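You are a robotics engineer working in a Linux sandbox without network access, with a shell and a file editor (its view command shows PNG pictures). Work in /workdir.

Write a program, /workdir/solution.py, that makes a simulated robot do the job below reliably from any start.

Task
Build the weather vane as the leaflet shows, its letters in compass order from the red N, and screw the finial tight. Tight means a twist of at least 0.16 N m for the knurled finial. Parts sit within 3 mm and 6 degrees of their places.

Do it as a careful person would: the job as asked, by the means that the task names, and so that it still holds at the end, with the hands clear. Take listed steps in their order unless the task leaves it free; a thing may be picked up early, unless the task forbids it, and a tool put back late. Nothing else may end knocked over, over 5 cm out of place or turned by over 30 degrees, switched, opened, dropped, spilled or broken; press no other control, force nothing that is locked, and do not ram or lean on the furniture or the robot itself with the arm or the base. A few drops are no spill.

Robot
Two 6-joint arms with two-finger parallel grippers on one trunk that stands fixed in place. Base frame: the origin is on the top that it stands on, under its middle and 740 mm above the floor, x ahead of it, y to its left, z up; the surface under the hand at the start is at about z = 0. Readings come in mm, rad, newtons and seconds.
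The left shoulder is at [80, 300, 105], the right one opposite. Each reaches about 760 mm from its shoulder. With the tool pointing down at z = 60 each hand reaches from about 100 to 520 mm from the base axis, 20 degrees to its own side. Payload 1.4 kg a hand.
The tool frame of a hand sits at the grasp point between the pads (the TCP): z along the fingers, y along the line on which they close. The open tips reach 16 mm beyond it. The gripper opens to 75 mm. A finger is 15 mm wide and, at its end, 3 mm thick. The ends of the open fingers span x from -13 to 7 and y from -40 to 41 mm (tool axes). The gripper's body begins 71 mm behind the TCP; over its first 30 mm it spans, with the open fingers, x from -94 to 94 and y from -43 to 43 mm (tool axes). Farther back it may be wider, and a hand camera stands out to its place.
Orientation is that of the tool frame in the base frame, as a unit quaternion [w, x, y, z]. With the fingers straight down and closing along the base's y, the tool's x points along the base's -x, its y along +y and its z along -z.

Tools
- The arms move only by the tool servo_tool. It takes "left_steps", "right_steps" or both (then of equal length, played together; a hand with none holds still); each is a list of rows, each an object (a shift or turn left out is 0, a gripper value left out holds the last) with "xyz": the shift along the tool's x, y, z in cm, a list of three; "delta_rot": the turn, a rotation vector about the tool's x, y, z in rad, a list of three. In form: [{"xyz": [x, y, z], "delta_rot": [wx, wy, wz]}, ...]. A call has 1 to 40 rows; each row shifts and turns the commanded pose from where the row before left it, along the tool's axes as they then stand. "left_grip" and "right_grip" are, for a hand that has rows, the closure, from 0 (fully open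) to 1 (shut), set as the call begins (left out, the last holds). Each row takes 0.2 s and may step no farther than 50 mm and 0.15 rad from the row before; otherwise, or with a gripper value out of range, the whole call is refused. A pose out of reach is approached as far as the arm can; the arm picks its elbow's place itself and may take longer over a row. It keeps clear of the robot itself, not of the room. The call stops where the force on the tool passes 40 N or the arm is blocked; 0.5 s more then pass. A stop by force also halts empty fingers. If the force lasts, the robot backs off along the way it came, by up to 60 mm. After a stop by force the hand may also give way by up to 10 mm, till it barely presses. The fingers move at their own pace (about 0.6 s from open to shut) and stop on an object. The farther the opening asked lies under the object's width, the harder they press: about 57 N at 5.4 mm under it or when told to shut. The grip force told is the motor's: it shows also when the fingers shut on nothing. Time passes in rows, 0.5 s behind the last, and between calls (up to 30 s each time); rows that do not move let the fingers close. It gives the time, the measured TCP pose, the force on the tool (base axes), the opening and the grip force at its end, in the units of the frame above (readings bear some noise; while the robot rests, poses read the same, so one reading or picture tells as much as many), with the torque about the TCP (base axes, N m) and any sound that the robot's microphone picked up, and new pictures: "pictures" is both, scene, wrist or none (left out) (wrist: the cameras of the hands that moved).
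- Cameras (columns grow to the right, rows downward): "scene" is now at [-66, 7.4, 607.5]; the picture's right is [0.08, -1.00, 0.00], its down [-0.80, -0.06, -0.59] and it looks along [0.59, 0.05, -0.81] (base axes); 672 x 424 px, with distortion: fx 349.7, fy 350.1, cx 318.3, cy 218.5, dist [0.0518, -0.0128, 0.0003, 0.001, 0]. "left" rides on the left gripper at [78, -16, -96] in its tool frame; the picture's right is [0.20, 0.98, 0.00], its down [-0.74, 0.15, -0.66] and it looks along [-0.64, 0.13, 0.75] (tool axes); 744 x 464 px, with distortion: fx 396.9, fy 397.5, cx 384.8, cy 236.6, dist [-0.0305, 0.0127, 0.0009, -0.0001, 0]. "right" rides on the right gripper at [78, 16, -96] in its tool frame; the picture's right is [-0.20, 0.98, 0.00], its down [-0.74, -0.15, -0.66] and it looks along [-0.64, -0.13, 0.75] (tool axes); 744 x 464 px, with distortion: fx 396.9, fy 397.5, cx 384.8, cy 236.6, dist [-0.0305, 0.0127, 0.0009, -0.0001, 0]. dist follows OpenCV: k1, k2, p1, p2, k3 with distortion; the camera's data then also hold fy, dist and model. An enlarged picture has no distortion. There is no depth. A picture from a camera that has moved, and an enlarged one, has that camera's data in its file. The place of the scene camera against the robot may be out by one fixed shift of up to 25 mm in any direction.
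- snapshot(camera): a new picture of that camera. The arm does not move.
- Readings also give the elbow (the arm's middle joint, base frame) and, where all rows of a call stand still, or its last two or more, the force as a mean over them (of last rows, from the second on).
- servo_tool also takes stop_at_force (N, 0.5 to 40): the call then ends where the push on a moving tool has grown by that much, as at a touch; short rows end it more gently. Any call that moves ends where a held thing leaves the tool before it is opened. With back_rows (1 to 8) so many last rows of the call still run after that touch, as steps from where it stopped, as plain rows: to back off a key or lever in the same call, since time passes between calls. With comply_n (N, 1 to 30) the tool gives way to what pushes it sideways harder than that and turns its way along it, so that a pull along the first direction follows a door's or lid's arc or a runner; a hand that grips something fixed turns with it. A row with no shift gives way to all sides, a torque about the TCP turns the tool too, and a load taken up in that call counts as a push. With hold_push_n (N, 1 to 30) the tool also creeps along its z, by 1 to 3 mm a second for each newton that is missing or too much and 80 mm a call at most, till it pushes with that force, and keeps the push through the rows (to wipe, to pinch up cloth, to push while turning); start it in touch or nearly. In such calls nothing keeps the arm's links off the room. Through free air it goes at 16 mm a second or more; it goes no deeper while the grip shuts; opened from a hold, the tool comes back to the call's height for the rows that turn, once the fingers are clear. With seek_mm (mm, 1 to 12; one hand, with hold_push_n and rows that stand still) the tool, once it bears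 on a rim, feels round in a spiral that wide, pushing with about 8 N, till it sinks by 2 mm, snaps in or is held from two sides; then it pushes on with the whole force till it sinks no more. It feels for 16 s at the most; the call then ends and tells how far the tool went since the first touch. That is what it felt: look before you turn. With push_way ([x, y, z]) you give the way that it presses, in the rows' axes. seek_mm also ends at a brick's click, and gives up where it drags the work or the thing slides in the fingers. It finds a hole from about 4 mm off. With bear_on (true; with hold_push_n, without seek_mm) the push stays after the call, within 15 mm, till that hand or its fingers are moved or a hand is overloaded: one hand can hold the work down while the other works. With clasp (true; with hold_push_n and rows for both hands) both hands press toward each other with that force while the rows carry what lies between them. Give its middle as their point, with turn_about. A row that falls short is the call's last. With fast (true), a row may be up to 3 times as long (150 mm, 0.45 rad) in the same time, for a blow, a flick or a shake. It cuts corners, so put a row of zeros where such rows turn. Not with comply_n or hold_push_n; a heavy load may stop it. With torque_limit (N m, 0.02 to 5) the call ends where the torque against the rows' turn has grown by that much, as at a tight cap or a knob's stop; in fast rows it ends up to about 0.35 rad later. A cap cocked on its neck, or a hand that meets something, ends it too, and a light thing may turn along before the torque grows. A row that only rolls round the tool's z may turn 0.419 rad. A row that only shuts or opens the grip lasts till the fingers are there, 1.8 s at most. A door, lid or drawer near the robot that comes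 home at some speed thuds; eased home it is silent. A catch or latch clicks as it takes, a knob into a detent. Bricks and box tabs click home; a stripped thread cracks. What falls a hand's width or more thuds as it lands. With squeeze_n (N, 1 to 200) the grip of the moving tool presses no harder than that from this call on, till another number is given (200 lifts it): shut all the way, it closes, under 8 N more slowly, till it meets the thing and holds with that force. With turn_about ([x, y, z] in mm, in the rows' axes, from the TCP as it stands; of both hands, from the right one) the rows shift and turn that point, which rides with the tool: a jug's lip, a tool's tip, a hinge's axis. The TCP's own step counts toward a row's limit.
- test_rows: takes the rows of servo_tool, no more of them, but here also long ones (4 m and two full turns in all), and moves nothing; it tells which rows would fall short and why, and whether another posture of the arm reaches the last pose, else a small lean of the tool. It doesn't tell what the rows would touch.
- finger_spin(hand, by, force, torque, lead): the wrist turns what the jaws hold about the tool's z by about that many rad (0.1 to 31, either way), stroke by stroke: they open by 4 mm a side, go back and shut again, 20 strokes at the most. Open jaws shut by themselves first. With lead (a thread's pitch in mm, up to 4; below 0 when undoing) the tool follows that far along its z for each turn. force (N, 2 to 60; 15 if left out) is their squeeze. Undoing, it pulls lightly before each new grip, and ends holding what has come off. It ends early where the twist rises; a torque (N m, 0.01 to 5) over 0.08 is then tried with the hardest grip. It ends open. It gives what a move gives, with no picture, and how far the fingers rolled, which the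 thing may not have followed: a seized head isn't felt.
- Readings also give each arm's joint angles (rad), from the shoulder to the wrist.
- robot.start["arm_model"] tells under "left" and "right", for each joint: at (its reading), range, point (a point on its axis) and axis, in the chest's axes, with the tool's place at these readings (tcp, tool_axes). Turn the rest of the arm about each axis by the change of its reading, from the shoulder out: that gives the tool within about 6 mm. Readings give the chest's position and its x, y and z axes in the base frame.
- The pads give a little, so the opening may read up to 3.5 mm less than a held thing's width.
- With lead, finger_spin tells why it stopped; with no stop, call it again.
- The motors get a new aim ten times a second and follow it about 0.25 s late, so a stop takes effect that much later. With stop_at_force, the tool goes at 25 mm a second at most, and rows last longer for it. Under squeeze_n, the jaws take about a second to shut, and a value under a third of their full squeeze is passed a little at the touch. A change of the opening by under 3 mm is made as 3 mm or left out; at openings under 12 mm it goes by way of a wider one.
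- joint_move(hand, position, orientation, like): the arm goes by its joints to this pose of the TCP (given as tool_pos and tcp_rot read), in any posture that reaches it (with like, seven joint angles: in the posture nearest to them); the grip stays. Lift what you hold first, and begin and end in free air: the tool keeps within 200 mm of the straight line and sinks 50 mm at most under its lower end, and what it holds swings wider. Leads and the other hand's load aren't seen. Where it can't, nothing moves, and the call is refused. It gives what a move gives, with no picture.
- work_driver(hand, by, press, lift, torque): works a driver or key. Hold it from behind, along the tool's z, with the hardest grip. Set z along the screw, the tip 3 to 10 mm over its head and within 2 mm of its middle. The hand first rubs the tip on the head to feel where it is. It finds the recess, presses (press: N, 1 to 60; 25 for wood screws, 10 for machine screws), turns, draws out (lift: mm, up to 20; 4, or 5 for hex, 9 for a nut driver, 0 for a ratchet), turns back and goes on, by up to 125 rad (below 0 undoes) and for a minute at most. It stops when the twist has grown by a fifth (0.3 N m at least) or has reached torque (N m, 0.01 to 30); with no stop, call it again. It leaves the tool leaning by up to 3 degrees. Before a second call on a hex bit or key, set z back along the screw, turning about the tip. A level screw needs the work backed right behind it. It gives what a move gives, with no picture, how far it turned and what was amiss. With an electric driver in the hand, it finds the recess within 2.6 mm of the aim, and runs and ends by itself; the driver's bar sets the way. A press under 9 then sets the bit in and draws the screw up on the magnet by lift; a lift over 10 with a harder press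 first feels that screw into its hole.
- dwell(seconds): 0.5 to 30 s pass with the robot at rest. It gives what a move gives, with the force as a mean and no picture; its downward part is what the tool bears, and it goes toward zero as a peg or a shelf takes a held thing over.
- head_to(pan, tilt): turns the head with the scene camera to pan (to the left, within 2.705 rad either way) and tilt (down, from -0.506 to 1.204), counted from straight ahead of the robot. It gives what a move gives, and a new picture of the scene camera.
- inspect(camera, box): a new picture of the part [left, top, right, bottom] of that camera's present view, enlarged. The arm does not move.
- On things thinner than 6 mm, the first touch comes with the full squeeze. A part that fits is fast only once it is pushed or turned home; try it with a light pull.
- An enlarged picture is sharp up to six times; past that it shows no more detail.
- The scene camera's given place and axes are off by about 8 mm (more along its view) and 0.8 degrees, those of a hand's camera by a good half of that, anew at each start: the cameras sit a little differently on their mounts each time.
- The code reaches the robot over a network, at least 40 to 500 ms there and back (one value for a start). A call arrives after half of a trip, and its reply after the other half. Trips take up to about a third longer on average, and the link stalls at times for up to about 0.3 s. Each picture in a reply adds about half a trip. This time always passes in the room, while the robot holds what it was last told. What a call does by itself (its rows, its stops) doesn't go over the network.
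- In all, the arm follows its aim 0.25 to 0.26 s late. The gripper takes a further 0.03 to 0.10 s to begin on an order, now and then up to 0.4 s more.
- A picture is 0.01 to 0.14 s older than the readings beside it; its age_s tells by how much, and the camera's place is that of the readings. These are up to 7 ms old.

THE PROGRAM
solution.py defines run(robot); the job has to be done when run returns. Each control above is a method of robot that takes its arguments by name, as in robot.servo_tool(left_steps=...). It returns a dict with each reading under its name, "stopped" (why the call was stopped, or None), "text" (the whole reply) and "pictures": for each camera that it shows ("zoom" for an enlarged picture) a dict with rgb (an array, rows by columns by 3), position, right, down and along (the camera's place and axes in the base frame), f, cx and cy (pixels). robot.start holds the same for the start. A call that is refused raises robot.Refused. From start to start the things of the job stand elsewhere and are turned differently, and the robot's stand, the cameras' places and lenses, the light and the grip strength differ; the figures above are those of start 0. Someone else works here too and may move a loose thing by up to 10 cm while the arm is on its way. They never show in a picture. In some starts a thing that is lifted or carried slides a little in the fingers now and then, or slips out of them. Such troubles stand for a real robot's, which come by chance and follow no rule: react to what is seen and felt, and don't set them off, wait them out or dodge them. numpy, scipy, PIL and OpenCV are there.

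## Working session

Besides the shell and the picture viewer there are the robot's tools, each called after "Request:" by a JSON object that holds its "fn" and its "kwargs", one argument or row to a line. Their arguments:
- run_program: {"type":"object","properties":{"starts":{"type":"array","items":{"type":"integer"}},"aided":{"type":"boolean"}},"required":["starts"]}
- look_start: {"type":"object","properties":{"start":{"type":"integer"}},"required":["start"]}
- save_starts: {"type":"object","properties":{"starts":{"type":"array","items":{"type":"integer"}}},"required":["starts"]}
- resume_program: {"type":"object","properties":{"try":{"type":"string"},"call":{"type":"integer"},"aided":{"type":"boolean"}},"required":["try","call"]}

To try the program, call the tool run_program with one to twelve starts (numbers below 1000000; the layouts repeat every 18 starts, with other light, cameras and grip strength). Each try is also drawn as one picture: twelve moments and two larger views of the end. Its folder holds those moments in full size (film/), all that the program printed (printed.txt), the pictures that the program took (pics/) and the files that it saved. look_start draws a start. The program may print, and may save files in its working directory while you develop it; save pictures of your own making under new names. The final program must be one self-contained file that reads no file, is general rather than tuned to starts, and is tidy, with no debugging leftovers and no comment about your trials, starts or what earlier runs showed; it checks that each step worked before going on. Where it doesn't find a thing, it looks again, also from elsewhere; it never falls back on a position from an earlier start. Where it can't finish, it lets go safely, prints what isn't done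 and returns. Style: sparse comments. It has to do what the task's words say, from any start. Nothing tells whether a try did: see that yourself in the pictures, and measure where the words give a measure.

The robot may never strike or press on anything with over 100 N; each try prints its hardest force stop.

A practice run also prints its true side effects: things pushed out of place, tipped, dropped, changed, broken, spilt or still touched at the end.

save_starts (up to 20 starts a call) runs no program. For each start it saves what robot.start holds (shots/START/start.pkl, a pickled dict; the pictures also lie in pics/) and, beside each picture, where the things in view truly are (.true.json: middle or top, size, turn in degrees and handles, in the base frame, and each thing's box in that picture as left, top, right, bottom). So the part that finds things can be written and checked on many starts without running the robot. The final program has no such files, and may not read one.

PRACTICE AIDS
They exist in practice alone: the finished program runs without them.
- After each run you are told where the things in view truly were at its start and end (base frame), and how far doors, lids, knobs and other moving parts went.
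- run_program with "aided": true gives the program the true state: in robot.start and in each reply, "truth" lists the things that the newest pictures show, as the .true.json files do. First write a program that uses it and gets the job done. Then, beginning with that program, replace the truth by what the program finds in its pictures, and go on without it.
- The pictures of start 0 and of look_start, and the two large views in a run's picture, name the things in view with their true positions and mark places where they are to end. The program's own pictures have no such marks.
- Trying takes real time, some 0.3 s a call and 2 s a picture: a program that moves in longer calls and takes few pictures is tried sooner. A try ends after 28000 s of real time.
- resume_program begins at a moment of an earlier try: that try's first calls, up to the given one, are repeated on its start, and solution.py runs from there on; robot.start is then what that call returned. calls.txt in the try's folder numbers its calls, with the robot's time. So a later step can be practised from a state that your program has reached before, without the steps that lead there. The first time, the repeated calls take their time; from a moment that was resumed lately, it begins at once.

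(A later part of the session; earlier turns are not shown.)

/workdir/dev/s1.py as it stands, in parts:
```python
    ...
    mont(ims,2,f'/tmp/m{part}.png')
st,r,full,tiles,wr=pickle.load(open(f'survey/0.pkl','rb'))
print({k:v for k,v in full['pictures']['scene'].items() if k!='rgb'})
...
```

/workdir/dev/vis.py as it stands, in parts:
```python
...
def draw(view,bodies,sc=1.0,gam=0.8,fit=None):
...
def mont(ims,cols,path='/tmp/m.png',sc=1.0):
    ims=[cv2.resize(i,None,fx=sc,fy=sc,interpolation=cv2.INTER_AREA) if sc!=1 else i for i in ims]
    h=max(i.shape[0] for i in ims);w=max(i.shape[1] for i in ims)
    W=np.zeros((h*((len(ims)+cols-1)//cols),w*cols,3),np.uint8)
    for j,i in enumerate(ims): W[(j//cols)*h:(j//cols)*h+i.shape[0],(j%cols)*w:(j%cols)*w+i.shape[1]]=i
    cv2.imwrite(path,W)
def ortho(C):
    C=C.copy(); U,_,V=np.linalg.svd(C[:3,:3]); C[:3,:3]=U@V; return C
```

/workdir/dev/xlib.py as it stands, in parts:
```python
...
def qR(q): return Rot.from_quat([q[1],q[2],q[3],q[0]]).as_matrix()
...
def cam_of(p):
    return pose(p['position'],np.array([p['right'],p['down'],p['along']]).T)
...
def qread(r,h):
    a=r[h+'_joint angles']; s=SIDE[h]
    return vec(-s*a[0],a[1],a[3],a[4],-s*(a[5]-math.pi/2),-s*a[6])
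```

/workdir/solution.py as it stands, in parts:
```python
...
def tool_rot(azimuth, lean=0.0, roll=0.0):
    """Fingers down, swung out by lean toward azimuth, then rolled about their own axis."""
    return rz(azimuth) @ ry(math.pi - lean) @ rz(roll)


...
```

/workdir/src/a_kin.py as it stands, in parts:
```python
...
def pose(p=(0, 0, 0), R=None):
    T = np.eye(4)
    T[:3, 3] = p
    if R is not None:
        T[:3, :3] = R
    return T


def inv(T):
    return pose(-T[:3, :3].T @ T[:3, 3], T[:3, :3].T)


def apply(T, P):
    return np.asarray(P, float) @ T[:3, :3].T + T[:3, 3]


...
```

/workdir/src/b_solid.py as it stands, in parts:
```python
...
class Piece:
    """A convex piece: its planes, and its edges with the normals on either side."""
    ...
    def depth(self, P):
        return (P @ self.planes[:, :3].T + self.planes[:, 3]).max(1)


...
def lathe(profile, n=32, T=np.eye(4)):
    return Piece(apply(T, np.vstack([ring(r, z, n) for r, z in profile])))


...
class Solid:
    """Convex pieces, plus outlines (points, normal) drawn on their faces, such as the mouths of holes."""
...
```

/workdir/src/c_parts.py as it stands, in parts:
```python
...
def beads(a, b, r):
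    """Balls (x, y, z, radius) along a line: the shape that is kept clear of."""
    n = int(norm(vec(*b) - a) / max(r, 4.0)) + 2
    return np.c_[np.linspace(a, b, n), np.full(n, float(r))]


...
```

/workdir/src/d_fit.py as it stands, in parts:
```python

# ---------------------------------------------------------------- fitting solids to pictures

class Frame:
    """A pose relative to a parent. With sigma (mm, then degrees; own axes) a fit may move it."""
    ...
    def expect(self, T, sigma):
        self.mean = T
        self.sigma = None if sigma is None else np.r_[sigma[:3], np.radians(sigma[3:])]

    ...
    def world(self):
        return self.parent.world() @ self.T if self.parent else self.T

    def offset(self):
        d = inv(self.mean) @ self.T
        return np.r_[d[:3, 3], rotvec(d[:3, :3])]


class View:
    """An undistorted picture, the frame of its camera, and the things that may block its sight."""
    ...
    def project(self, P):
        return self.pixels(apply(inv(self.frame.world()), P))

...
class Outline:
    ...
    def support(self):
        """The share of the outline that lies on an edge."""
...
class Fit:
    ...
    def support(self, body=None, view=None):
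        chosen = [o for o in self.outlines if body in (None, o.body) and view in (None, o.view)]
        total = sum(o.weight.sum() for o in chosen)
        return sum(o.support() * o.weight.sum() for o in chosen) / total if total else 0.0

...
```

View /tmp/m.png

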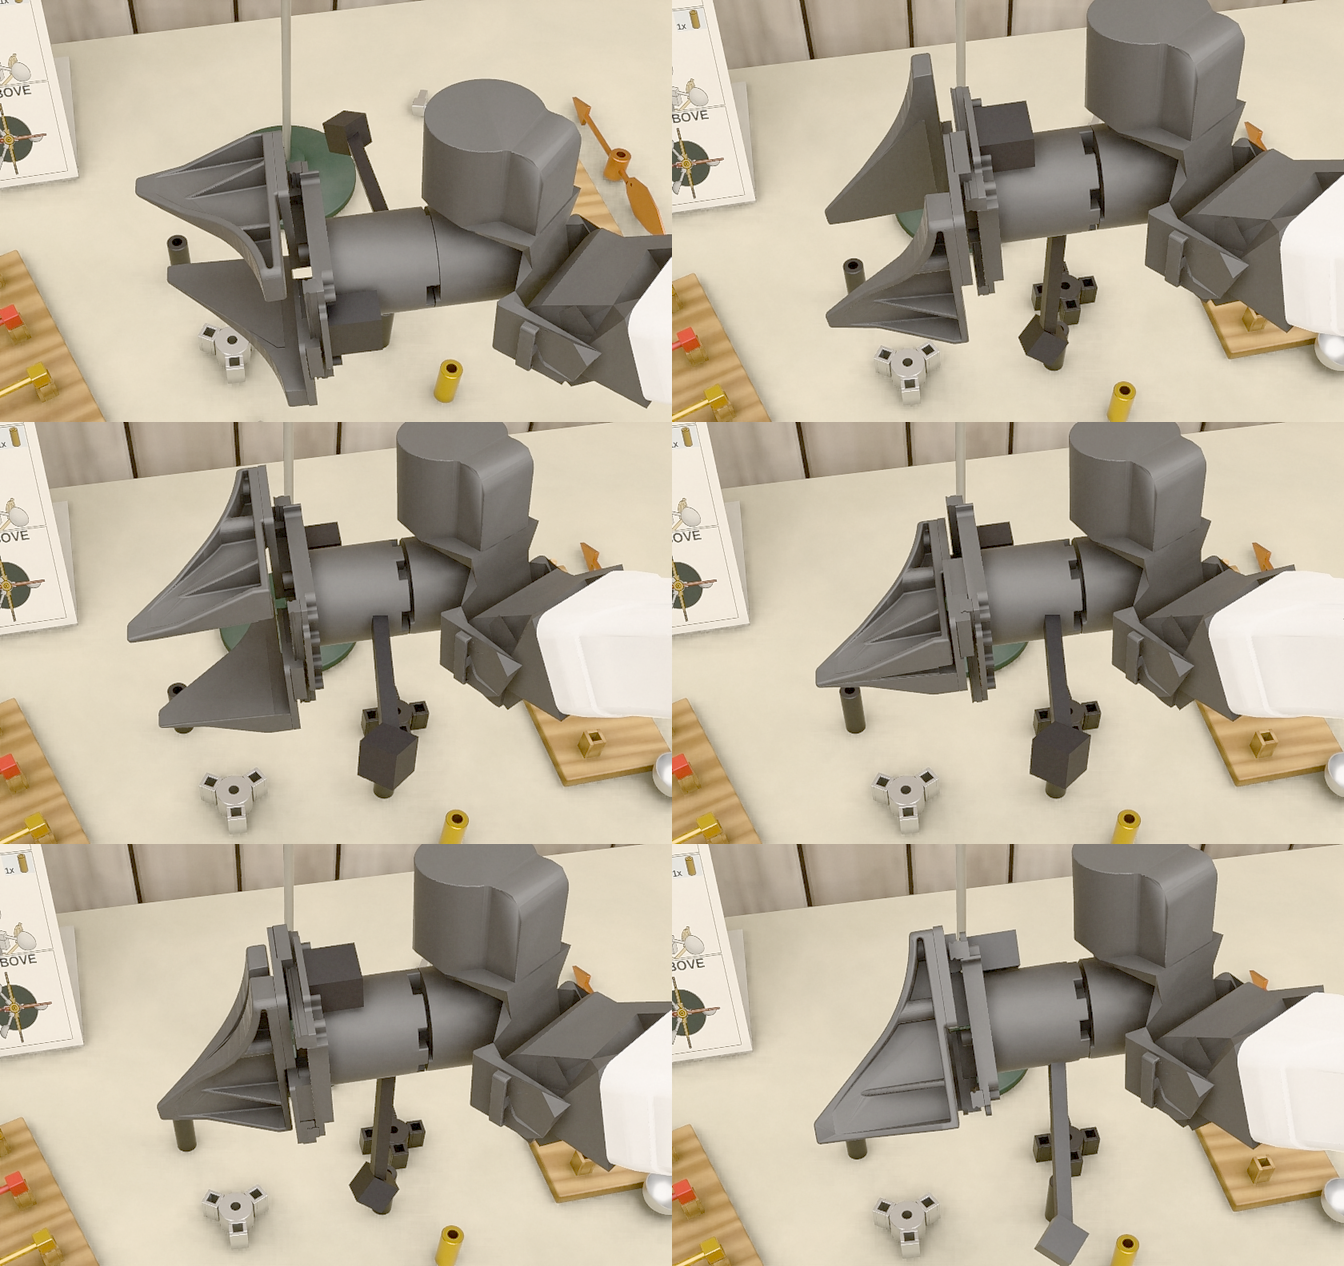

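```bash
cd /workdir; cat >> dev/vis.py <<'EOF'
def rectify(view,O,A,B,ra,rb,s=5,grid=10,gam=0.55):
    a=np.arange(ra[0],ra[1],1/s);b=np.arange(rb[1],rb[0],-1/s)
    P=O+a[None,:,None]*A+b[:,None,None]*B
    u=view.project(P).astype(np.float32)
    im=cv2.remap((255*(view.rgb[:,:,::-1]/255.)**gam).astype(np.uint8),u[...,0],u[...,1],cv2.INTER_CUBIC)
    ov=im.copy()
    for v in range(int(np.ceil(ra[0]/grid))*grid,int(ra[1]),grid):
        x=int((v-ra[0])*s);cv2.line(ov,(x,0),(x,9999),(0,0,255) if v==0 else (255,200,0),1);cv2.putText(im,str(v),(x+1,10),0,0.35,(0,0,255));cv2.putText(ov,str(v),(x+1,10),0,0.35,(0,0,255))
    for v in range(int(np.ceil(rb[0]/grid))*grid,int(rb[1]),grid):
        y=int((rb[1]-v)*s);cv2.line(ov,(0,y),(9999,y),(0,0,255) if v==0 else (255,200,0),1);cv2.putText(im,str(v),(1,y-1),0,0.35,(0,0,255));cv2.putText(ov,str(v),(1,y-1),0,0.35,(0,0,255))
    return cv2.addWeighted(im,0.6,ov,0.4,0)
def zview(z,frame=None): return View(z['rgb'],z['f'],(z['cx'],z['cy']),frame or Frame(ortho(cam_of(z))))
EOF
cat > dev/s4.py <<'EOF'
exec(open('/workdir/dev/vis.py').read())
ims=[]
for k,mode in ((6,'y'),(5,'x')):
    r,z=pickle.load(open(f'runs/005_start4/g{k}.pkl','rb'))
    T=pose(r['right_tool_pos'],qR(r['right_tcp_rot'])); v=zview(z); eye=apply(inv(T),z['position']); print(k,eye,r['right_gripper_width'])
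    if mode=='y': ims.append(rectify(v,apply(T,[0,np.sign(eye[1])*40,0]),T[:3,2],T[:3,0],(-130,35),(-115,25),4.5))
    else: ims.append(rectify(v,apply(T,[-20,0,0]),T[:3,2],T[:3,1],(-130,35),(-70,70),4.5))
mont(ims,2)
EOF
python dev/s4.py
```

```text
6 [-38.43 505.8  -68.34] 75.0
5 [-501.4    -4.71  -55.81] 0.0
```

View /tmp/m.png

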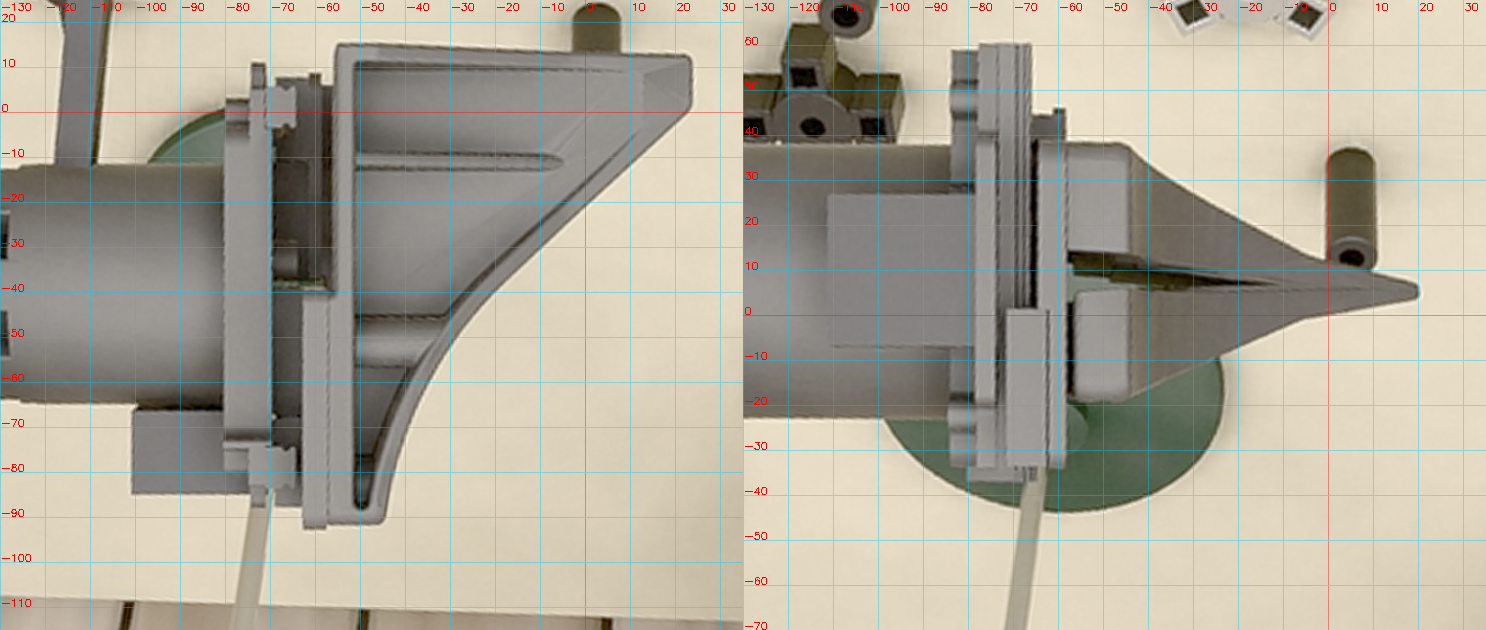

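```bash
cd /workdir; cat > src/a_kin.py <<'EOF'
"""Builds the weather vane: sleeves, hubs, letters, cups and fish go onto the mast, then the finial is screwed tight."""
import math
import numpy as np
import cv2
from scipy import ndimage
from scipy.spatial import ConvexHull, cKDTree
from scipy.spatial.transform import Rotation as Rot

EX, EY, EZ = np.eye(3)
PI, DEG = math.pi, math.pi / 180
SIDE = {'left': 1.0, 'right': -1.0}
OTHER = {'left': 'right', 'right': 'left'}


# ---------------------------------------------------------------- geometry (poses are 4x4, singly or in stacks)

def vec(*a):
    return np.array(a, float)


def norm(v):
    return float(np.linalg.norm(v))


def unit(v):
    v = np.asarray(v, float)
    return v / (np.linalg.norm(v, axis=-1, keepdims=True) + 1e-12)


def wrap(a, period=2 * PI):
    return (a + period / 2) % period - period / 2


def rot(v):
    return cv2.Rodrigues(np.asarray(v, float).reshape(3, 1))[0]


def rotvec(R):
    return Rot.from_matrix(R).as_rotvec()


def spin(axis, a):
    R, i, j = np.zeros(np.shape(a) + (3, 3)), (axis + 1) % 3, (axis + 2) % 3
    R[..., axis, axis] = 1
    R[..., i, i] = R[..., j, j] = np.cos(a)
    R[..., j, i] = np.sin(a)
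    R[..., i, j] = -R[..., j, i]
    return R


def rx(a):
    return spin(0, a)


def ry(a):
    return spin(1, a)


def rz(a):
    return spin(2, a)


def pose(p=(0, 0, 0), R=np.eye(3)):
    T = np.zeros(np.broadcast_shapes(np.shape(p)[:-1], np.shape(R)[:-2]) + (4, 4))
    T[..., :3, :3], T[..., :3, 3], T[..., 3, 3] = R, p, 1
    return T


def inv(T):
    R = np.swapaxes(T[..., :3, :3], -1, -2)
    return pose(-(R @ T[..., :3, 3:])[..., 0], R)


def apply(T, P):
    if T.ndim == 2:
        return np.asarray(P, float) @ T[:3, :3].T + T[:3, 3]
    return np.asarray(P, float) @ np.swapaxes(T[:, :3, :3], 1, 2) + T[:, None, :3, 3]


def shifted(T, d):
    return pose(T[..., :3, 3] + d, T[..., :3, :3])


def turning(R, about):
    return pose(about - R @ about, R)


def tool_rot(azimuth, lean=0.0, roll=0.0):
    """Fingers down, swung out by lean toward azimuth, then rolled about their own axis."""
    return rz(azimuth) @ ry(PI - lean) @ rz(roll)


def heading(v):
    return np.arctan2(v[..., 1], v[..., 0])


def between(A, B, n):
    """n + 1 poses on the straight way from A to B."""
    t = np.linspace(0, 1, n + 1)[:, None]
    R = A[:3, :3] @ Rot.from_rotvec(t * rotvec(A[:3, :3].T @ B[:3, :3])).as_matrix()
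    return pose(A[:3, 3] + t * (B[:3, 3] - A[:3, 3]), R)


def apart(A, B):
    return norm(A[:3, 3] - B[:3, 3]), norm(rotvec(A[:3, :3].T @ B[:3, :3]))


def grid(*axes):
    return [a.ravel() for a in np.meshgrid(*axes, indexing='ij')]


# ---------------------------------------------------------------- arm kinematics

BASE = {hand: vec(60, 300 * s, 0) for hand, s in SIDE.items()}
SHOULDER_R, SHOULDER_Z = 20.0, 104.9
UPPER, FORE, FORE_BEND, WRIST = 264.05, 252.25, 0.2400, 73.9
TCP_IN_WRIST = vec(44.0, 0.0, 166.35)
Q_LOW = vec(-2.583, -1.536, FORE_BEND + 0.2, -1.536, -1.536, -2.059)
Q_HIGH = vec(2.583, 2.059, 3.054, 1.536, 1.536, 2.059)


def arm_points(hand, q):
    """Shoulder, elbow, wrist pitch joint, the wrist's pose before its yaw and roll, and the tool's pose."""
    q0, q1, q2, q3, q4, q5 = np.moveaxis(q, -1, 0)
    A = rz(q0)
    s = BASE[hand] + A @ vec(SHOULDER_R, 0, SHOULDER_Z)
    e = s + (A @ ry(q1))[..., 2] * UPPER
    w = e + (A @ ry(q1 + q2 - FORE_BEND))[..., 2] * FORE
    H = A @ ry(q1 + q2 + q3)
    c = w + H[..., 2] * WRIST
    R = H @ rx(q4) @ rz(q5)
    return s, e, w, pose(c, H), pose(c + R @ TCP_IN_WRIST, R)


def fk(hand, q):
    return arm_points(hand, q)[4]


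def ik(hand, T):
    """Joint angles; a pose out of reach gets an elbow angle beyond its range."""
    R = T[..., :3, :3]
    c = T[..., :3, 3] - R @ TCP_IN_WRIST - BASE[hand]
    q0 = heading(c)
    M = rz(-q0) @ R
    pitch = wrap(np.arctan2(M[..., 0, 2], M[..., 2, 2]) - 2.6) + 2.6
    r = np.hypot(c[..., 0], c[..., 1]) - SHOULDER_R - WRIST * np.sin(pitch)
    z = c[..., 2] - SHOULDER_Z - WRIST * np.cos(pitch)
    b = np.arccos(np.clip((r * r + z * z - UPPER ** 2 - FORE ** 2) / (2 * UPPER * FORE), -1, 1))
    q1 = np.arctan2(r, z) - np.arctan2(FORE * np.sin(b), UPPER + FORE * np.cos(b))
    q2 = b + FORE_BEND
    q4 = -np.arcsin(np.clip(M[..., 1, 2], -1, 1))
    return np.stack([q0, q1, q2, pitch - q1 - q2, q4, np.arctan2(M[..., 1, 0], M[..., 1, 1])], -1)


def joint_margin(q):
    """Angle to the nearest joint limit; near the wrist's lock and the base's axis it counts for less."""
    margin = np.minimum(q - Q_LOW, Q_HIGH - q).min(-1)
    pitch = q[..., 1:4].sum(-1)
    out = SHOULDER_R + UPPER * np.sin(q[..., 1]) + FORE * np.sin(q[..., 1] + q[..., 2] - FORE_BEND) + WRIST * np.sin(pitch)
    return np.minimum(np.minimum(margin, 1.3 - abs(q[..., 4])), (out - 40) / 300)
EOF
sed -i 's/math\.pi/PI/g' src/b_solid.py src/c_parts.py src/d_fit.py
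cat > dev/t2.py <<'EOF'
exec(open('/workdir/dev/vis.py').read())
st,r,full,tiles,wr=pickle.load(open(f'survey/0.pkl','rb'))
print({k:repr(v)[:200] for k,v in r.items() if k.startswith('left') })
print({k:(v.tolist() if hasattr(v,'tolist') else v) for k,v in wr[0].items() if k!='rgb'})
q=qread(r,'left'); T=fk('left',q); print(T, ik('left',T)-q, joint_margin(q))
Q=np.random.uniform(Q_LOW,Q_HIGH,(5000,6)); Q=Q[joint_margin(Q)>0]; e=abs(ik('right',fk('right',Q))-Q).max(1); print(len(Q),(e>1e-6).mean(), Q[e>1e-6][:,1:4].sum(1).min())
for k in range(0,18,3):
    st=pickle.load(open(f'shots/{k}/start.pkl','rb'))
    print(k,st['left_tool_pos'],st['right_tool_pos'],st['pictures']['scene']['position'],st['pictures']['scene']['f'],st['pictures']['left']['f'],st['pictures']['left']['rgb'].shape, apply(inv(fk('left',qread(st,'left'))),st['pictures']['left']['position']))
EOF
python dev/t2.py
```

```text
{'left_tool_pos': '[63.3, 539.4, 240.4]', 'left_tcp_rot': '[0.192, -0.671, 0.69, 0.193]', 'left_ft_force': '[0.5, -0.1, 0.2]', 'left_wrist_torque': '[0.0, 0.04, -0.02]', 'left_gripper_width': '74.9', 'left_grip_force': '0.1', 'left_joint angles': '[-1.55, -0.358, 0.0, 1.691, 1.258, 1.576, -0.01]', 'left_elbow': '[58.9, 227.0, 352.0]', "left joints allow a turn about the tool's z of": '[2.269, -2.269]'}
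{'position': [77.5, 422.1, 281.1], 'right': [-0.9842, -0.1475, -0.0984], 'down': [-0.1381, 0.2902, 0.9469], 'along': [-0.1111, 0.9455, -0.306], 'f': 396.9, 'cx': 384.8, 'cy': 236.6, 'fy': 397.5, 'dist': [-0.0305, 0.0127, 0.0009, -0.0001, 0.0], 'model': 'radial', 'age_s': 0.033}
[[ -0.03  -1.     0.01  63.68]
 [ -0.85   0.03   0.52 539.65]
 [ -0.52   0.01  -0.85 240.44]
 [  0.     0.     0.     1.  ]] [ 0. -0.  0.  0.  0.  0.] 0.278
3131 0.002235707441711913 -0.7617562060203693
0 [397.8, 294.4, 113.5] [398.2, -294.5, 121.6] [-66.    7.4 607.5] 349.7 396.9 (464, 744, 3) [ 77.37 -16.27 -96.01]
3 [397.4, 294.3, 114.6] [398.3, -294.6, 122.1] [-77.5  -1.1 596.2] 265.3 396.9 (464, 744, 3) [ 77.84 -15.97 -96.35]
6 [398.2, 294.2, 110.6] [397.9, -294.4, 121.7] [-56.3   2.1 619.1] 261.1 396.9 (464, 744, 3) [ 77.94 -16.37 -95.98]
9 [397.9, 294.8, 114.2] [397.9, -294.7, 122.0] [-73.  -13.5 601.1] 257.7 396.9 (464, 744, 3) [ 78.83 -16.77 -96.4 ]
12 [397.8, 293.5, 115.7] [397.5, -294.7, 123.3] [-68.8  26.3 608.2] 330.9 396.9 (464, 744, 3) [ 78.25 -15.77 -96.09]
15 [398.0, 293.9, 114.5] [397.7, -294.7, 122.3] [-59.3  -1.6 615.1] 353.4 396.9 (464, 744, 3) [ 77.52 -16.06 -96.08]
```

```bash
cd /workdir; git init -q 2>/dev/null; mv src/d_fit.py src/e_fit.py; cat > src/d_hand.py <<'EOF'


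# ---------------------------------------------------------------- the robot's own shape, and clearance

def make_finger(side):
    """Sections (z, x of the sloping edge, y of the inner face, y of the back) from the tip to the root."""
    sections = [(16, -5.5, 0, 1.8), (-7, -25.5, 0, 6.5), (-37, -54, 0, 20), (-52, -54, 0, 27), (-62, -54, 0, 27)]

    def slab(rows):
        return Piece([(x, side * y, z) for z, back, inner, outer in rows for x in (back, 6.5) for y in (inner, outer)])

    heel = Piece([(x, side * y, z) for x, z, top in ((-54, -37, 20), (-93, -51, 27), (-93, -62, 27), (-54, -62, 27), (-54, -52, 27))
                  for y in (0, top)])
    return Solid([slab(sections[:2]), slab(sections[1:]), heel])


def make_body(side):
    lens = pose((78, -16 * side, -96), np.c_[unit((0.2 * side, 0.98, 0)), unit((-0.74, 0.15 * side, -0.66)), unit((-0.64, 0.13 * side, 0.75))])
    return Solid([box((-46, 0, -75.5), vec(104, 100, 27)), lathe([(30, -166), (30, -89)], 12, pose((-44, 0, 0))),
                  box((-82, 0, -100), vec(24, 34, 26)), box(apply(lens, (0, 0, -12)), vec(25, 25, 25), lens[:3, :3]),
                  Piece([(x, y + d, z + e) for x, y, z in ((-18, 0, -120), (80, -17 * side, -108)) for d in (-7, 7) for e in (-7, 7)])],
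                 step=50)


class Field:
    """Distance from a solid, sampled on a grid."""

    def __init__(self, solid, cell, pad):
        self.low, self.cell = solid.points.min(0) - pad, cell
        self.shape = ((solid.points.max(0) + pad - self.low) / cell).astype(int)
        inside = np.zeros(self.shape, bool)
        for p in solid.pieces:
            a, b = (((x - self.low) / cell).astype(int) for x in (p.points.min(0), p.points.max(0) + 2 * cell))
            cells = np.stack(grid(*map(np.arange, a, b)), 1)
            inside[tuple(cells[p.depth(cells * cell + self.low) < 0.3 * cell].T)] = True
        self.values = ((ndimage.distance_transform_edt(~inside) - ndimage.distance_transform_edt(inside)) * cell).astype(np.float32)

    def at(self, x, y, z):
        i = [np.clip((v - low) / self.cell + 0.5, 0, n - 1).astype(int) for v, low, n in zip((x, y, z), self.low, self.shape)]
        return self.values[tuple(i)]


FINGERS = {s: make_finger(s) for s in (1, -1)}
BODIES = {hand: make_body(s) for hand, s in SIDE.items()}
FINGER_FIELD, BODY_FIELD = Field(FINGERS[1], 1.0, 45), Field(BODIES['left'], 2.0, 50)
POLE = beads((0, 0, 0), (-50, 0, 620), 50)
FAR = 35.0


def hand_gaps(P, opening, side=1.0):
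    """Distances of points, given in tool axes, from the fingers and from the hand's body."""
    x, y, z = P[..., 0], P[..., 1], P[..., 2]
    return FINGER_FIELD.at(x, abs(y) - opening / 2, z), BODY_FIELD.at(x, y * side, z)


def arm_balls(hand, Q):
    """Centres and radii of balls that cover the links (the first eleven) and the hand."""
    s, e, w, H, T = arm_points(hand, Q)
    t = np.linspace(0, 1, 5)[1:, None]
    wrist = apply(H, [(0, 0, 0), (-55, 0, 0), (0, 0, -40)])
    palm = apply(T, [(-44, 0, -125), (-20, 0, -65), (-70, 0, -70), (-5, 0, -15), (85, -17 * SIDE[hand], -104), (35, 0, -112)])
    centres = np.concatenate([s[:, None] + (e - s)[:, None] * t, e[:, None] + (w - e)[:, None] * t, wrist, palm], 1)
    return centres, vec(52, 52, 52, 60, 58, 52, 48, 48, 40, 52, 42, 45, 66, 62, 45, 24, 30)


class Obstacles:
    """Small balls on the table, big balls for the rest of the robot, and the wall."""

    def __init__(self, small, big, wall):
        self.small, self.big, self.wall = small, big, wall
        self.tree = cKDTree(small[:, :3])

    def nearest(self, P):
        d, i = self.tree.query(P, 3, distance_upper_bound=100)
        return (d - np.append(self.small[:, 3], 0)[i]).min(-1)

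    def of_load(self, balls, poses):
        """Gap between a part at each pose and the other things."""
        return np.minimum(FAR, (self.nearest(apply(poses, balls[:, :3])) - balls[:, 3]).min(1))

    def of_arm(self, hand, Q, opening, load=None):
        """Gap around the arm at each posture; load holds the balls of a carried part, in tool axes."""
        if len(Q) > 150:
            openings = np.broadcast_to(opening, len(Q))
            return np.concatenate([self.of_arm(hand, Q[k:k + 150], openings[k:k + 150], load) for k in range(0, len(Q), 150)])
        if not len(Q):
            return np.zeros(0)
        T, opening = fk(hand, Q), np.broadcast_to(opening, len(Q))[:, None]
        centres, radii = arm_balls(hand, Q)
        links, palm = centres[:, :11], centres[:, 11:]
        column = np.c_[BASE[hand] + np.outer([20, 90], EZ), [60, 60]]
        gaps = [self.nearest(links) - radii[:11] - 5, links[..., 2] - radii[:11], self.wall - centres[..., 0] - radii,
                ball_gaps(centres, radii, self.big), ball_gaps(palm, radii[11:], column) + 15,
                np.linalg.norm(palm[:, :, None] - centres[:, None, :3], axis=3).min(2) - radii[11:] - 35,
                apply(T, BODIES[hand].points)[..., 2] - 3]
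        for s, finger in FINGERS.items():
            gaps.append(apply(T, finger.points)[..., 2] + s * opening / 2 * T[:, 2, 1:2] + 1 + np.minimum(finger.points[:, 2], 0) / 25)
        middle = apply(T, [(0, 0, -75)])[:, 0]
        near = self.small[((self.small[:, :3] > middle.min(0) - 160) & (self.small[:, :3] < middle.max(0) + 160)).all(1)]
        if len(near):
            fingers, body = hand_gaps(apply(inv(T), near[:, :3]), opening, SIDE[hand])
            gaps.append(np.minimum(fingers, body - 2.5) - near[:, 3])
        if load is not None:
            P = apply(T, load[:, :3])
            gaps += [self.nearest(P) - load[:, 3], P[..., 2] - load[:, 3], self.wall - P[..., 0],
                     ball_gaps(P, load[:, 3], np.vstack([self.big, column]))]
        return np.minimum(FAR, np.min([g.min(1) for g in gaps], 0))


def ball_gaps(centres, radii, balls):
    return (np.linalg.norm(centres[:, :, None] - balls[:, :3], axis=3) - balls[:, 3]).min(2) - radii


JOINT_LEVER = vec(500, 500, 400, 260, 220, 130)


def joint_line(a, b, step=14.0):
    return np.linspace(a, b, int(norm((b - a) * JOINT_LEVER) / step) + 2)


def find_path(hand, start, goal, obstacles, opening, load=None):
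    """Postures from start to goal, straight or by one or two waypoints, that keep well clear; None if there are none."""
    def gaps(Q):
        return obstacles.of_arm(hand, Q, opening, load)

    ends = np.array([start, goal])
    end_gaps, end_places = gaps(ends), fk(hand, ends)[:, :3, 3]

    def free(a, b, margin):
        Q = joint_line(a, b)
        away = np.linalg.norm(fk(hand, Q)[:, None, :3, 3] - end_places, axis=2)
        need = np.minimum(margin, (end_gaps - 3 + 0.1 * away).min(1))
        return all((gaps(Q[k::4]) >= need[k::4]).all() for k in (2, 0, 1, 3))

    rng = np.random.default_rng(0)
    for margin in (24, 14):
        if free(start, goal, margin):
            return [start, goal]
        t = rng.uniform(0, 1, (500, 1))
        via = start + t * (goal - start) + rng.normal(0, 1, (500, 6)) * rng.uniform(0.05, 0.6, (500, 1))
        via -= rng.uniform(0, 0.6, (500, 1)) * vec(0, 1, 0.3, -0.6, 0, 0)
        via = via[joint_margin(via) > 0.05]
        via = via[gaps(via) >= margin]
        via = via[np.argsort(sum(np.linalg.norm((via - q) * JOINT_LEVER, axis=1) for q in ends))]
        outward, inward = [], []
        for q in np.vstack([via[:40], via[40::4]]):
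            first, last = free(start, q, margin), free(q, goal, margin)
            if first and last:
                return [start, q, goal]
            for a, b in ([(q, b) for b in inward[:5]] if first else [(a, q) for a in outward[:5]] if last else []):
                if free(a, b, margin):
                    return [start, a, b, goal]
            outward += [q] * first
            inward += [q] * last
    return None
EOF
cat > src/f_rig.py <<'EOF'


# ---------------------------------------------------------------- driving the robot

class Trouble(Exception):
    """A step did not work out."""


FRICTION = vec(9, 20, 22, 23, 15, 13) / 1000
OPEN = 75.0
LINKS = [Solid([lathe([(r, -r), (r, length + r * 0.8)], 10)], step=200) for r, length in ((50, UPPER), (50, FORE), (42, WRIST), (45, 55))]


def camera_pose(picture):
    U, _, V = np.linalg.svd(np.c_[picture['right'], picture['down'], picture['along']])
    return pose(picture['position'], U @ V)


def frame_along(a, b):
    z = unit(b - a)
    x = unit(np.cross(z, (0.3, 0.5, 0.81)))
    return pose(a, np.c_[x, np.cross(z, x), z])


class Arm:
    """One arm. Postures given to it are true ones; it allows for its own reading error and for joint friction."""

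    def __init__(self, rig, hand):
        self.rig, self.hand = rig, hand
        self.frame = Frame(pose())
        self.fingers = [Frame(pose(), self.frame, solid=FINGERS[s]) for s in (1, -1)]
        self.body = Frame(pose(), self.frame, solid=BODIES[hand])
        self.links = [Frame(pose(), solid=s) for s in LINKS]
        self.errors, self.held = [], None
        self.lag, self.way = {1: FRICTION.copy(), -1: -FRICTION}, np.zeros(6)
        self.update()
        self.order = self.read.copy()
        self.mount = Frame(inv(fk(hand, self.read)) @ camera_pose(rig.robot.start['pictures'][hand]), self.frame)

    def update(self):
        reply, hand, s = self.rig.reply, self.hand, SIDE[self.hand]
        a = reply[hand + '_joint angles']
        T = fk(hand, vec(-s * a[0], a[1], a[3], a[4], -s * (a[5] - PI / 2), -s * a[6]))
        self.read = ik(hand, pose(reply[hand + '_tool_pos'], T[:3, :3]))
        self.opening = float(reply[hand + '_gripper_width'])
        self.q = self.read + self.error(self.read)
        shoulder, elbow, wrist, H, self.frame.T = arm_points(hand, self.q)
        self.frame.expect(self.frame.T, None)
        for finger, side in zip(self.fingers, (1, -1)):
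            finger.T = pose((0, side * self.opening / 2, 0))
        joints = [shoulder, elbow, wrist, H[:3, 3], apply(H, (-55, 0, 0))]
        for link, a, b in zip(self.links, joints, joints[1:]):
            link.T = frame_along(a, b)

    def error(self, q):
        """True minus read joint angles, from the nearest postures at which the hand's camera told them."""
        if not self.errors:
            return np.zeros_like(q)
        at, error = map(np.array, zip(*self.errors))
        w = 1 / (((q[..., None, :] - at) ** 2).sum(-1) + 1e-3) ** 2
        return w @ error / (w.sum(-1, keepdims=True) + 0.3)

    def learn(self):
        """Takes the fitted pose of the hand as the true one."""
        self.errors = [e for e in self.errors if norm(e[0] - self.read) > 0.3]
        self.errors.append((self.read, ik(self.hand, self.frame.T) - self.read))
        self.update()

    def orders(self, path, speed):
        """Joint orders, one a row, that lead through the true postures of path."""
        path = np.array(path)
        path = np.vstack([self.read, path - self.error(path - self.error(path))])
        dense = np.vstack([path[:1]] + [joint_line(a, b, 3.0)[1:] for a, b in zip(path, path[1:])])
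        T = fk(self.hand, dense)
        steps = np.maximum(np.linalg.norm(np.diff(T[:, :3, 3], axis=0), axis=1), 230 * np.linalg.norm(np.diff(dense, axis=0), axis=1))
        along = np.r_[0, np.cumsum(steps + 1e-6)]
        n = int(along[-1] / (0.2 * speed) * 1.2) + 2
        pace = np.minimum(np.minimum(np.arange(1, n + 1) / 2, np.arange(n, 0, -1) / 3.5), 1)
        at = np.r_[0, np.cumsum(pace)] / pace.sum() * along[-1]
        Q = np.array([np.interp(at, along, column) for column in dense.T]).T
        out, mark = [], Q[0]
        for k in range(1, n + 1):
            ahead = Q[min(n, k + 1)] - mark
            moving = abs(ahead) > 0.003
            self.way = np.where(moving, np.sign(ahead), self.way)
            mark = np.where(moving, Q[k], mark)
            out.append(Q[k] + np.where(self.way > 0, self.lag[1], np.where(self.way < 0, self.lag[-1], 0)))
        return out, Q

    def rows(self, orders):
        """Rows that take the commanded pose through joint orders, within the limits of a row."""
        rows = []
        for q in orders:
            shift, turn = apart(fk(self.hand, self.order), fk(self.hand, q))
            T = fk(self.hand, np.linspace(self.order, q, int(max(shift / 46, turn / 0.14)) + 2))
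            rows += [{'xyz': (d[:3, 3] / 10).tolist(), 'delta_rot': rotvec(d[:3, :3]).tolist()} for d in inv(T[:-1]) @ T[1:]]
            self.order = q
        return rows

    def send(self, rows, **options):
        for k in range(0, len(rows), 40):
            self.rig.call('servo_tool', **{self.hand + '_steps': rows[k:k + 40]}, **options)
            if self.rig.reply['stopped']:
                self.order, self.way = self.read.copy(), np.zeros(6)
                raise Trouble(f"the {self.hand} arm was stopped: {self.rig.reply['stopped']}")

    def follow(self, path, speed=160.0, free=True, **options):
        orders, Q = self.orders(path, speed)
        self.send(self.rows(orders), **options)
        if free:
            sure = (Q[-1] - Q[max(0, len(Q) - 7)]) * self.way > 0.015
            for way, lag in self.lag.items():
                lag += 0.6 * np.clip(self.order - self.read - lag, -0.012, 0.012) * (sure & (self.way == way))

    def line(self, *poses):
        """Postures along straight lines from where the hand is through poses."""
        poses = (self.frame.T,) + poses
        steps = [between(A, B, int(max(np.divide(apart(A, B), (8, 0.04)))) + 1)[1:] for A, B in zip(poses, poses[1:])]
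        return ik(self.hand, np.concatenate(steps))

    def grip(self, opening, squeeze=200.0):
        self.send([{'xyz': [0, 0, 0]}] * (1 if opening else 3), squeeze_n=squeeze, **{self.hand + '_grip': float(np.clip(1 - opening / OPEN, 0, 1))})


class Rig:
    """The robot's arms and cameras."""

    def __init__(self, robot):
        self.robot, self.reply = robot, robot.start
        self.arms = {hand: Arm(self, hand) for hand in SIDE}
        self.lenses = {name: dict(robot.start['pictures'][name]) for name in ('scene', 'left', 'right')}
        self.head = Frame(camera_pose(self.lenses['scene']))
        self.scene = Frame(pose(), self.head)

    def call(self, tool, **arguments):
        reply = getattr(self.robot, tool)(**arguments)
        if 'left_tool_pos' in reply:
            self.reply = reply
            for arm in self.arms.values():
                arm.update()
        return reply

    def turn_head(self, pan, tilt):
        self.head.T = camera_pose(self.call('head_to', pan=pan, tilt=tilt)['pictures']['scene'])

    def frame_of(self, camera):
        return self.scene if camera == 'scene' else self.arms[camera].mount

    def pixels(self, camera, P):
        """Where points of the world fall in a camera's plain picture."""
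        lens, C = self.lenses[camera], apply(inv(self.frame_of(camera).world()), P)
        x = C[..., :2] / np.maximum(C[..., 2:], 10.0)
        r2 = np.minimum((x * x).sum(-1, keepdims=True), 2.0)
        return x * (1 + lens['dist'][0] * r2 + lens['dist'][1] * r2 ** 2) * lens['f'] + (lens['cx'], lens['cy'])

    def size(self, camera):
        return vec(*self.lenses[camera]['rgb'].shape[1::-1])

    def enlarge(self, camera, middle, half):
        """The view of a box about a pixel, at least half pixels wide and high to either side."""
        size = self.size(camera)
        half = size * np.clip((half / size).max(), 1 / 12, 0.5)
        middle = np.clip(middle, half, size - half)
        picture = self.call('inspect', camera=camera, box=[int(round(x)) for x in (*(middle - half), *(middle + half))])['pictures']['zoom']
        blockers = []
        for hand, arm in self.arms.items():
            blockers += [(f, 1.0) for f in arm.fingers] if hand == camera else [(f, 2.0) for f in arm.fingers + [arm.body] + arm.links]
        return View(picture['rgb'], picture['f'], (picture['cx'], picture['cy']), self.frame_of(camera), blockers)

    def look(self, camera, P, spare):
        """The view that just takes in points, with some mm to spare."""
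        u = np.clip(self.pixels(camera, P), 0, self.size(camera))
        distance = np.linalg.norm(P - self.frame_of(camera).world()[:3, 3], axis=1).min()
        return self.enlarge(camera, (u.min(0) + u.max(0)) / 2, np.ptp(u, axis=0) / 2 + spare / distance * self.lenses[camera]['f'])
EOF
cat > dev/e7.py <<'EOF'
import pickle
def run(robot):
    rig=Rig(robot); out={'start':robot.start,'fing':[]}
    for hand,arm in rig.arms.items():
        arm.follow([vec(arm.q[0],-0.35,1.7,1.25,0,0)],200)
        print(hand,'lag',np.round((arm.order-arm.read)*1000),arm.way)
        arm.follow([vec(-0.3*SIDE[hand],-0.2,1.9,1.3,0,0)],200)
        for w in (75,30,0):
            arm.grip(w)
            v=rig.look(hand,apply(arm.frame.T,[(x,y,z) for x in (-10,7) for y in (-w/2-5,w/2+5) for z in (-15,16)]),8)
            out['fing'].append((hand,arm.opening,arm.mount.T,v.rgb,v.f,v.centre))
        arm.grip(75)
        arm.follow([vec(1.0*SIDE[hand],-0.3,1.5,1.3,0,0),vec(1.75*SIDE[hand],0.1,1.15,1.35,0,0)],200)
        print(hand,'lag',np.round((arm.order-arm.read)*1000),arm.way, rig.reply['time_s'])
    rig.turn_head(0.0,0.9)
    out['full']=rig.reply; out['tiles']=[]
    P=np.array([(x,y,0) for x in (50,680) for y in (-540,540)])
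    u=np.clip(rig.pixels('scene',P),0,rig.size('scene')); lo,hi=u.min(0),u.max(0)
    half=rig.size('scene')/2*rig.lenses['scene']['f']/1150
    n=np.ceil((hi-lo)/(2*half-12)).astype(int); print(lo,hi,n)
    for y in np.linspace(lo[1]+half[1],hi[1]-half[1],n[1]):
        for x in np.linspace(lo[0]+half[0],hi[0]-half[0],n[0]):
            v=rig.enlarge('scene',vec(x,y),half); out['tiles'].append((v.rgb,v.f,v.centre))
    pickle.dump(out,open('survey.pkl','wb'))
EOF
cat > build.sh <<'EOF'
#!/bin/bash
cd /workdir; cat src/*.py "$@" > solution.py
EOF
chmod +x build.sh; ./build.sh dev/e7.py; time python -c "import solution"
```

```text
real	0m1.137s
user	0m1.299s
sys	0m0.280s
```

Request:
{"fn": "run_program", "kwargs": {
  "starts": [18],
  "aided": true
}}

```text
start 18: the program ran to its end; ended at 35 s after 33 calls; force stops 0; side effects: none; picture: runs/012_start18/film.png
truly, at the start (base frame, mm): weather vane foot middle [394.0, 93.0, 126.0], turned 110.0 degrees; long sleeve middle [373.0, 213.0, 25.0], turned 117.0 degrees; four-way hub middle [595.0, 72.0, 11.0], turned 19.0 degrees; north letter middle [393.0, 380.0, 44.0], turned 67.0 degrees; east letter middle [275.0, 430.0, 44.0], turned 67.0 degrees; south letter middle [452.0, 356.0, 44.0], turned 67.0 degrees; west letter middle [334.0, 405.0, 44.0], turned 67.0 degrees; long sleeve middle [152.0, 165.0, 25.0], turned -125.0 degrees; three-way hub middle [186.0, 92.0, 11.0], turned -77.0 degrees; wind cup middle [329.0, -304.0, 9.0], turned -79.0 degrees; wind cup middle [266.0, -49.0, 9.0], turned -25.0 degrees; wind cup middle [476.0, -160.0, 29.0], turned -133.0 degrees; brass sleeve middle [518.0, 103.0, 20.0], turned -14.0 degrees; copper fish pointer middle [524.0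, -289.0, 16.0], turned 171.0 degrees; knurled finial middle [109.0, -124.0, 14.0], turned 162.0 degrees; letter rack middle [356.0, 375.0, 16.0], turned 67.0 degrees
truly, at the end (base frame, mm): weather vane foot middle [394.0, 93.0, 126.0], turned 110.0 degrees; long sleeve middle [373.0, 213.0, 25.0], turned 117.0 degrees; four-way hub middle [595.0, 72.0, 11.0], turned 19.0 degrees; north letter middle [393.0, 380.0, 44.0], turned 67.0 degrees; east letter middle [275.0, 430.0, 44.0], turned 67.0 degrees; south letter middle [452.0, 356.0, 44.0], turned 67.0 degrees; west letter middle [334.0, 405.0, 44.0], turned 67.0 degrees; long sleeve middle [152.0, 165.0, 25.0], turned -125.0 degrees; three-way hub middle [186.0, 92.0, 11.0], turned -77.0 degrees; wind cup middle [329.0, -304.0, 9.0], turned -79.0 degrees; wind cup middle [266.0, -49.0, 9.0], turned -25.0 degrees; wind cup middle [476.0, -160.0, 29.0], turned -133.0 degrees; brass sleeve middle [518.0, 103.0, 20.0], turned -14.0 degrees; copper fish pointer middle [524.0, -289.0, 16.0], turned 171.0 degrees; knurled finial middle [109.0, -124.0, 14.0], turned 162.0 degrees; amber gift box middle [180.0, -950.0, 11.0], turned -10.0 degrees
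left lag [  4.  -6.  12. -17.  -6.   8.] [ 0. -1.  1. -1. -1.  1.]
left lag [  4.  15. -19.  14.   2.  -2.] [ 1.  1. -1.  1. -1.  1.] 14.9
right lag [  0.   2.   3. -15.   9. -11.] [ 0. -1.  1. -1.  1. -1.]
right lag [ -5.  11. -19.  18.   8.   6.] [-1.  1. -1.  1.  1.  1.] 30.3
[  0.         144.14567495] [669.72065558 409.72498125] [4 3]
```

```bash
cd /workdir; cat > dev/s5.py <<'EOF'
exec(open('/workdir/dev/vis.py').read())
d=pickle.load(open('runs/012_start18/survey.pkl','rb'))
ims=[]
for hand,w,M,rgb,f,c in d['fing'][:3]:
    H=Frame(pose()); m=Frame(M.copy(),H,sigma=(5,5,5,.4,.4,.4)); fs=[Frame(pose((0,s*w/2,0)),H,solid=FINGERS[s]) for s in (1,-1)]
    v=View(rgb,f,c,m); F=Fit([v],fs,search=10); print(hand,w,F.support(),m.offset()[:3],np.degrees(m.offset()[3:]))
    ims.append(draw(v,fs,gam=0.5))
ims.append(d['full']['pictures']['scene']['rgb'][:,:,::-1])
mont(ims,2)
EOF
python dev/s5.py
```

```text
left 74.9 0.5533219169546463 [ 1.87 -0.17 -3.58] [-0.03  0.07  0.09]
left 29.8 0.5878848308973585 [ 2.22 -2.23 -2.91] [-0.11 -0.    0.2 ]
left 0.0 0.6894500679161298 [ 2.12 -4.26  2.95] [-0.11 -0.13 -0.21]
```

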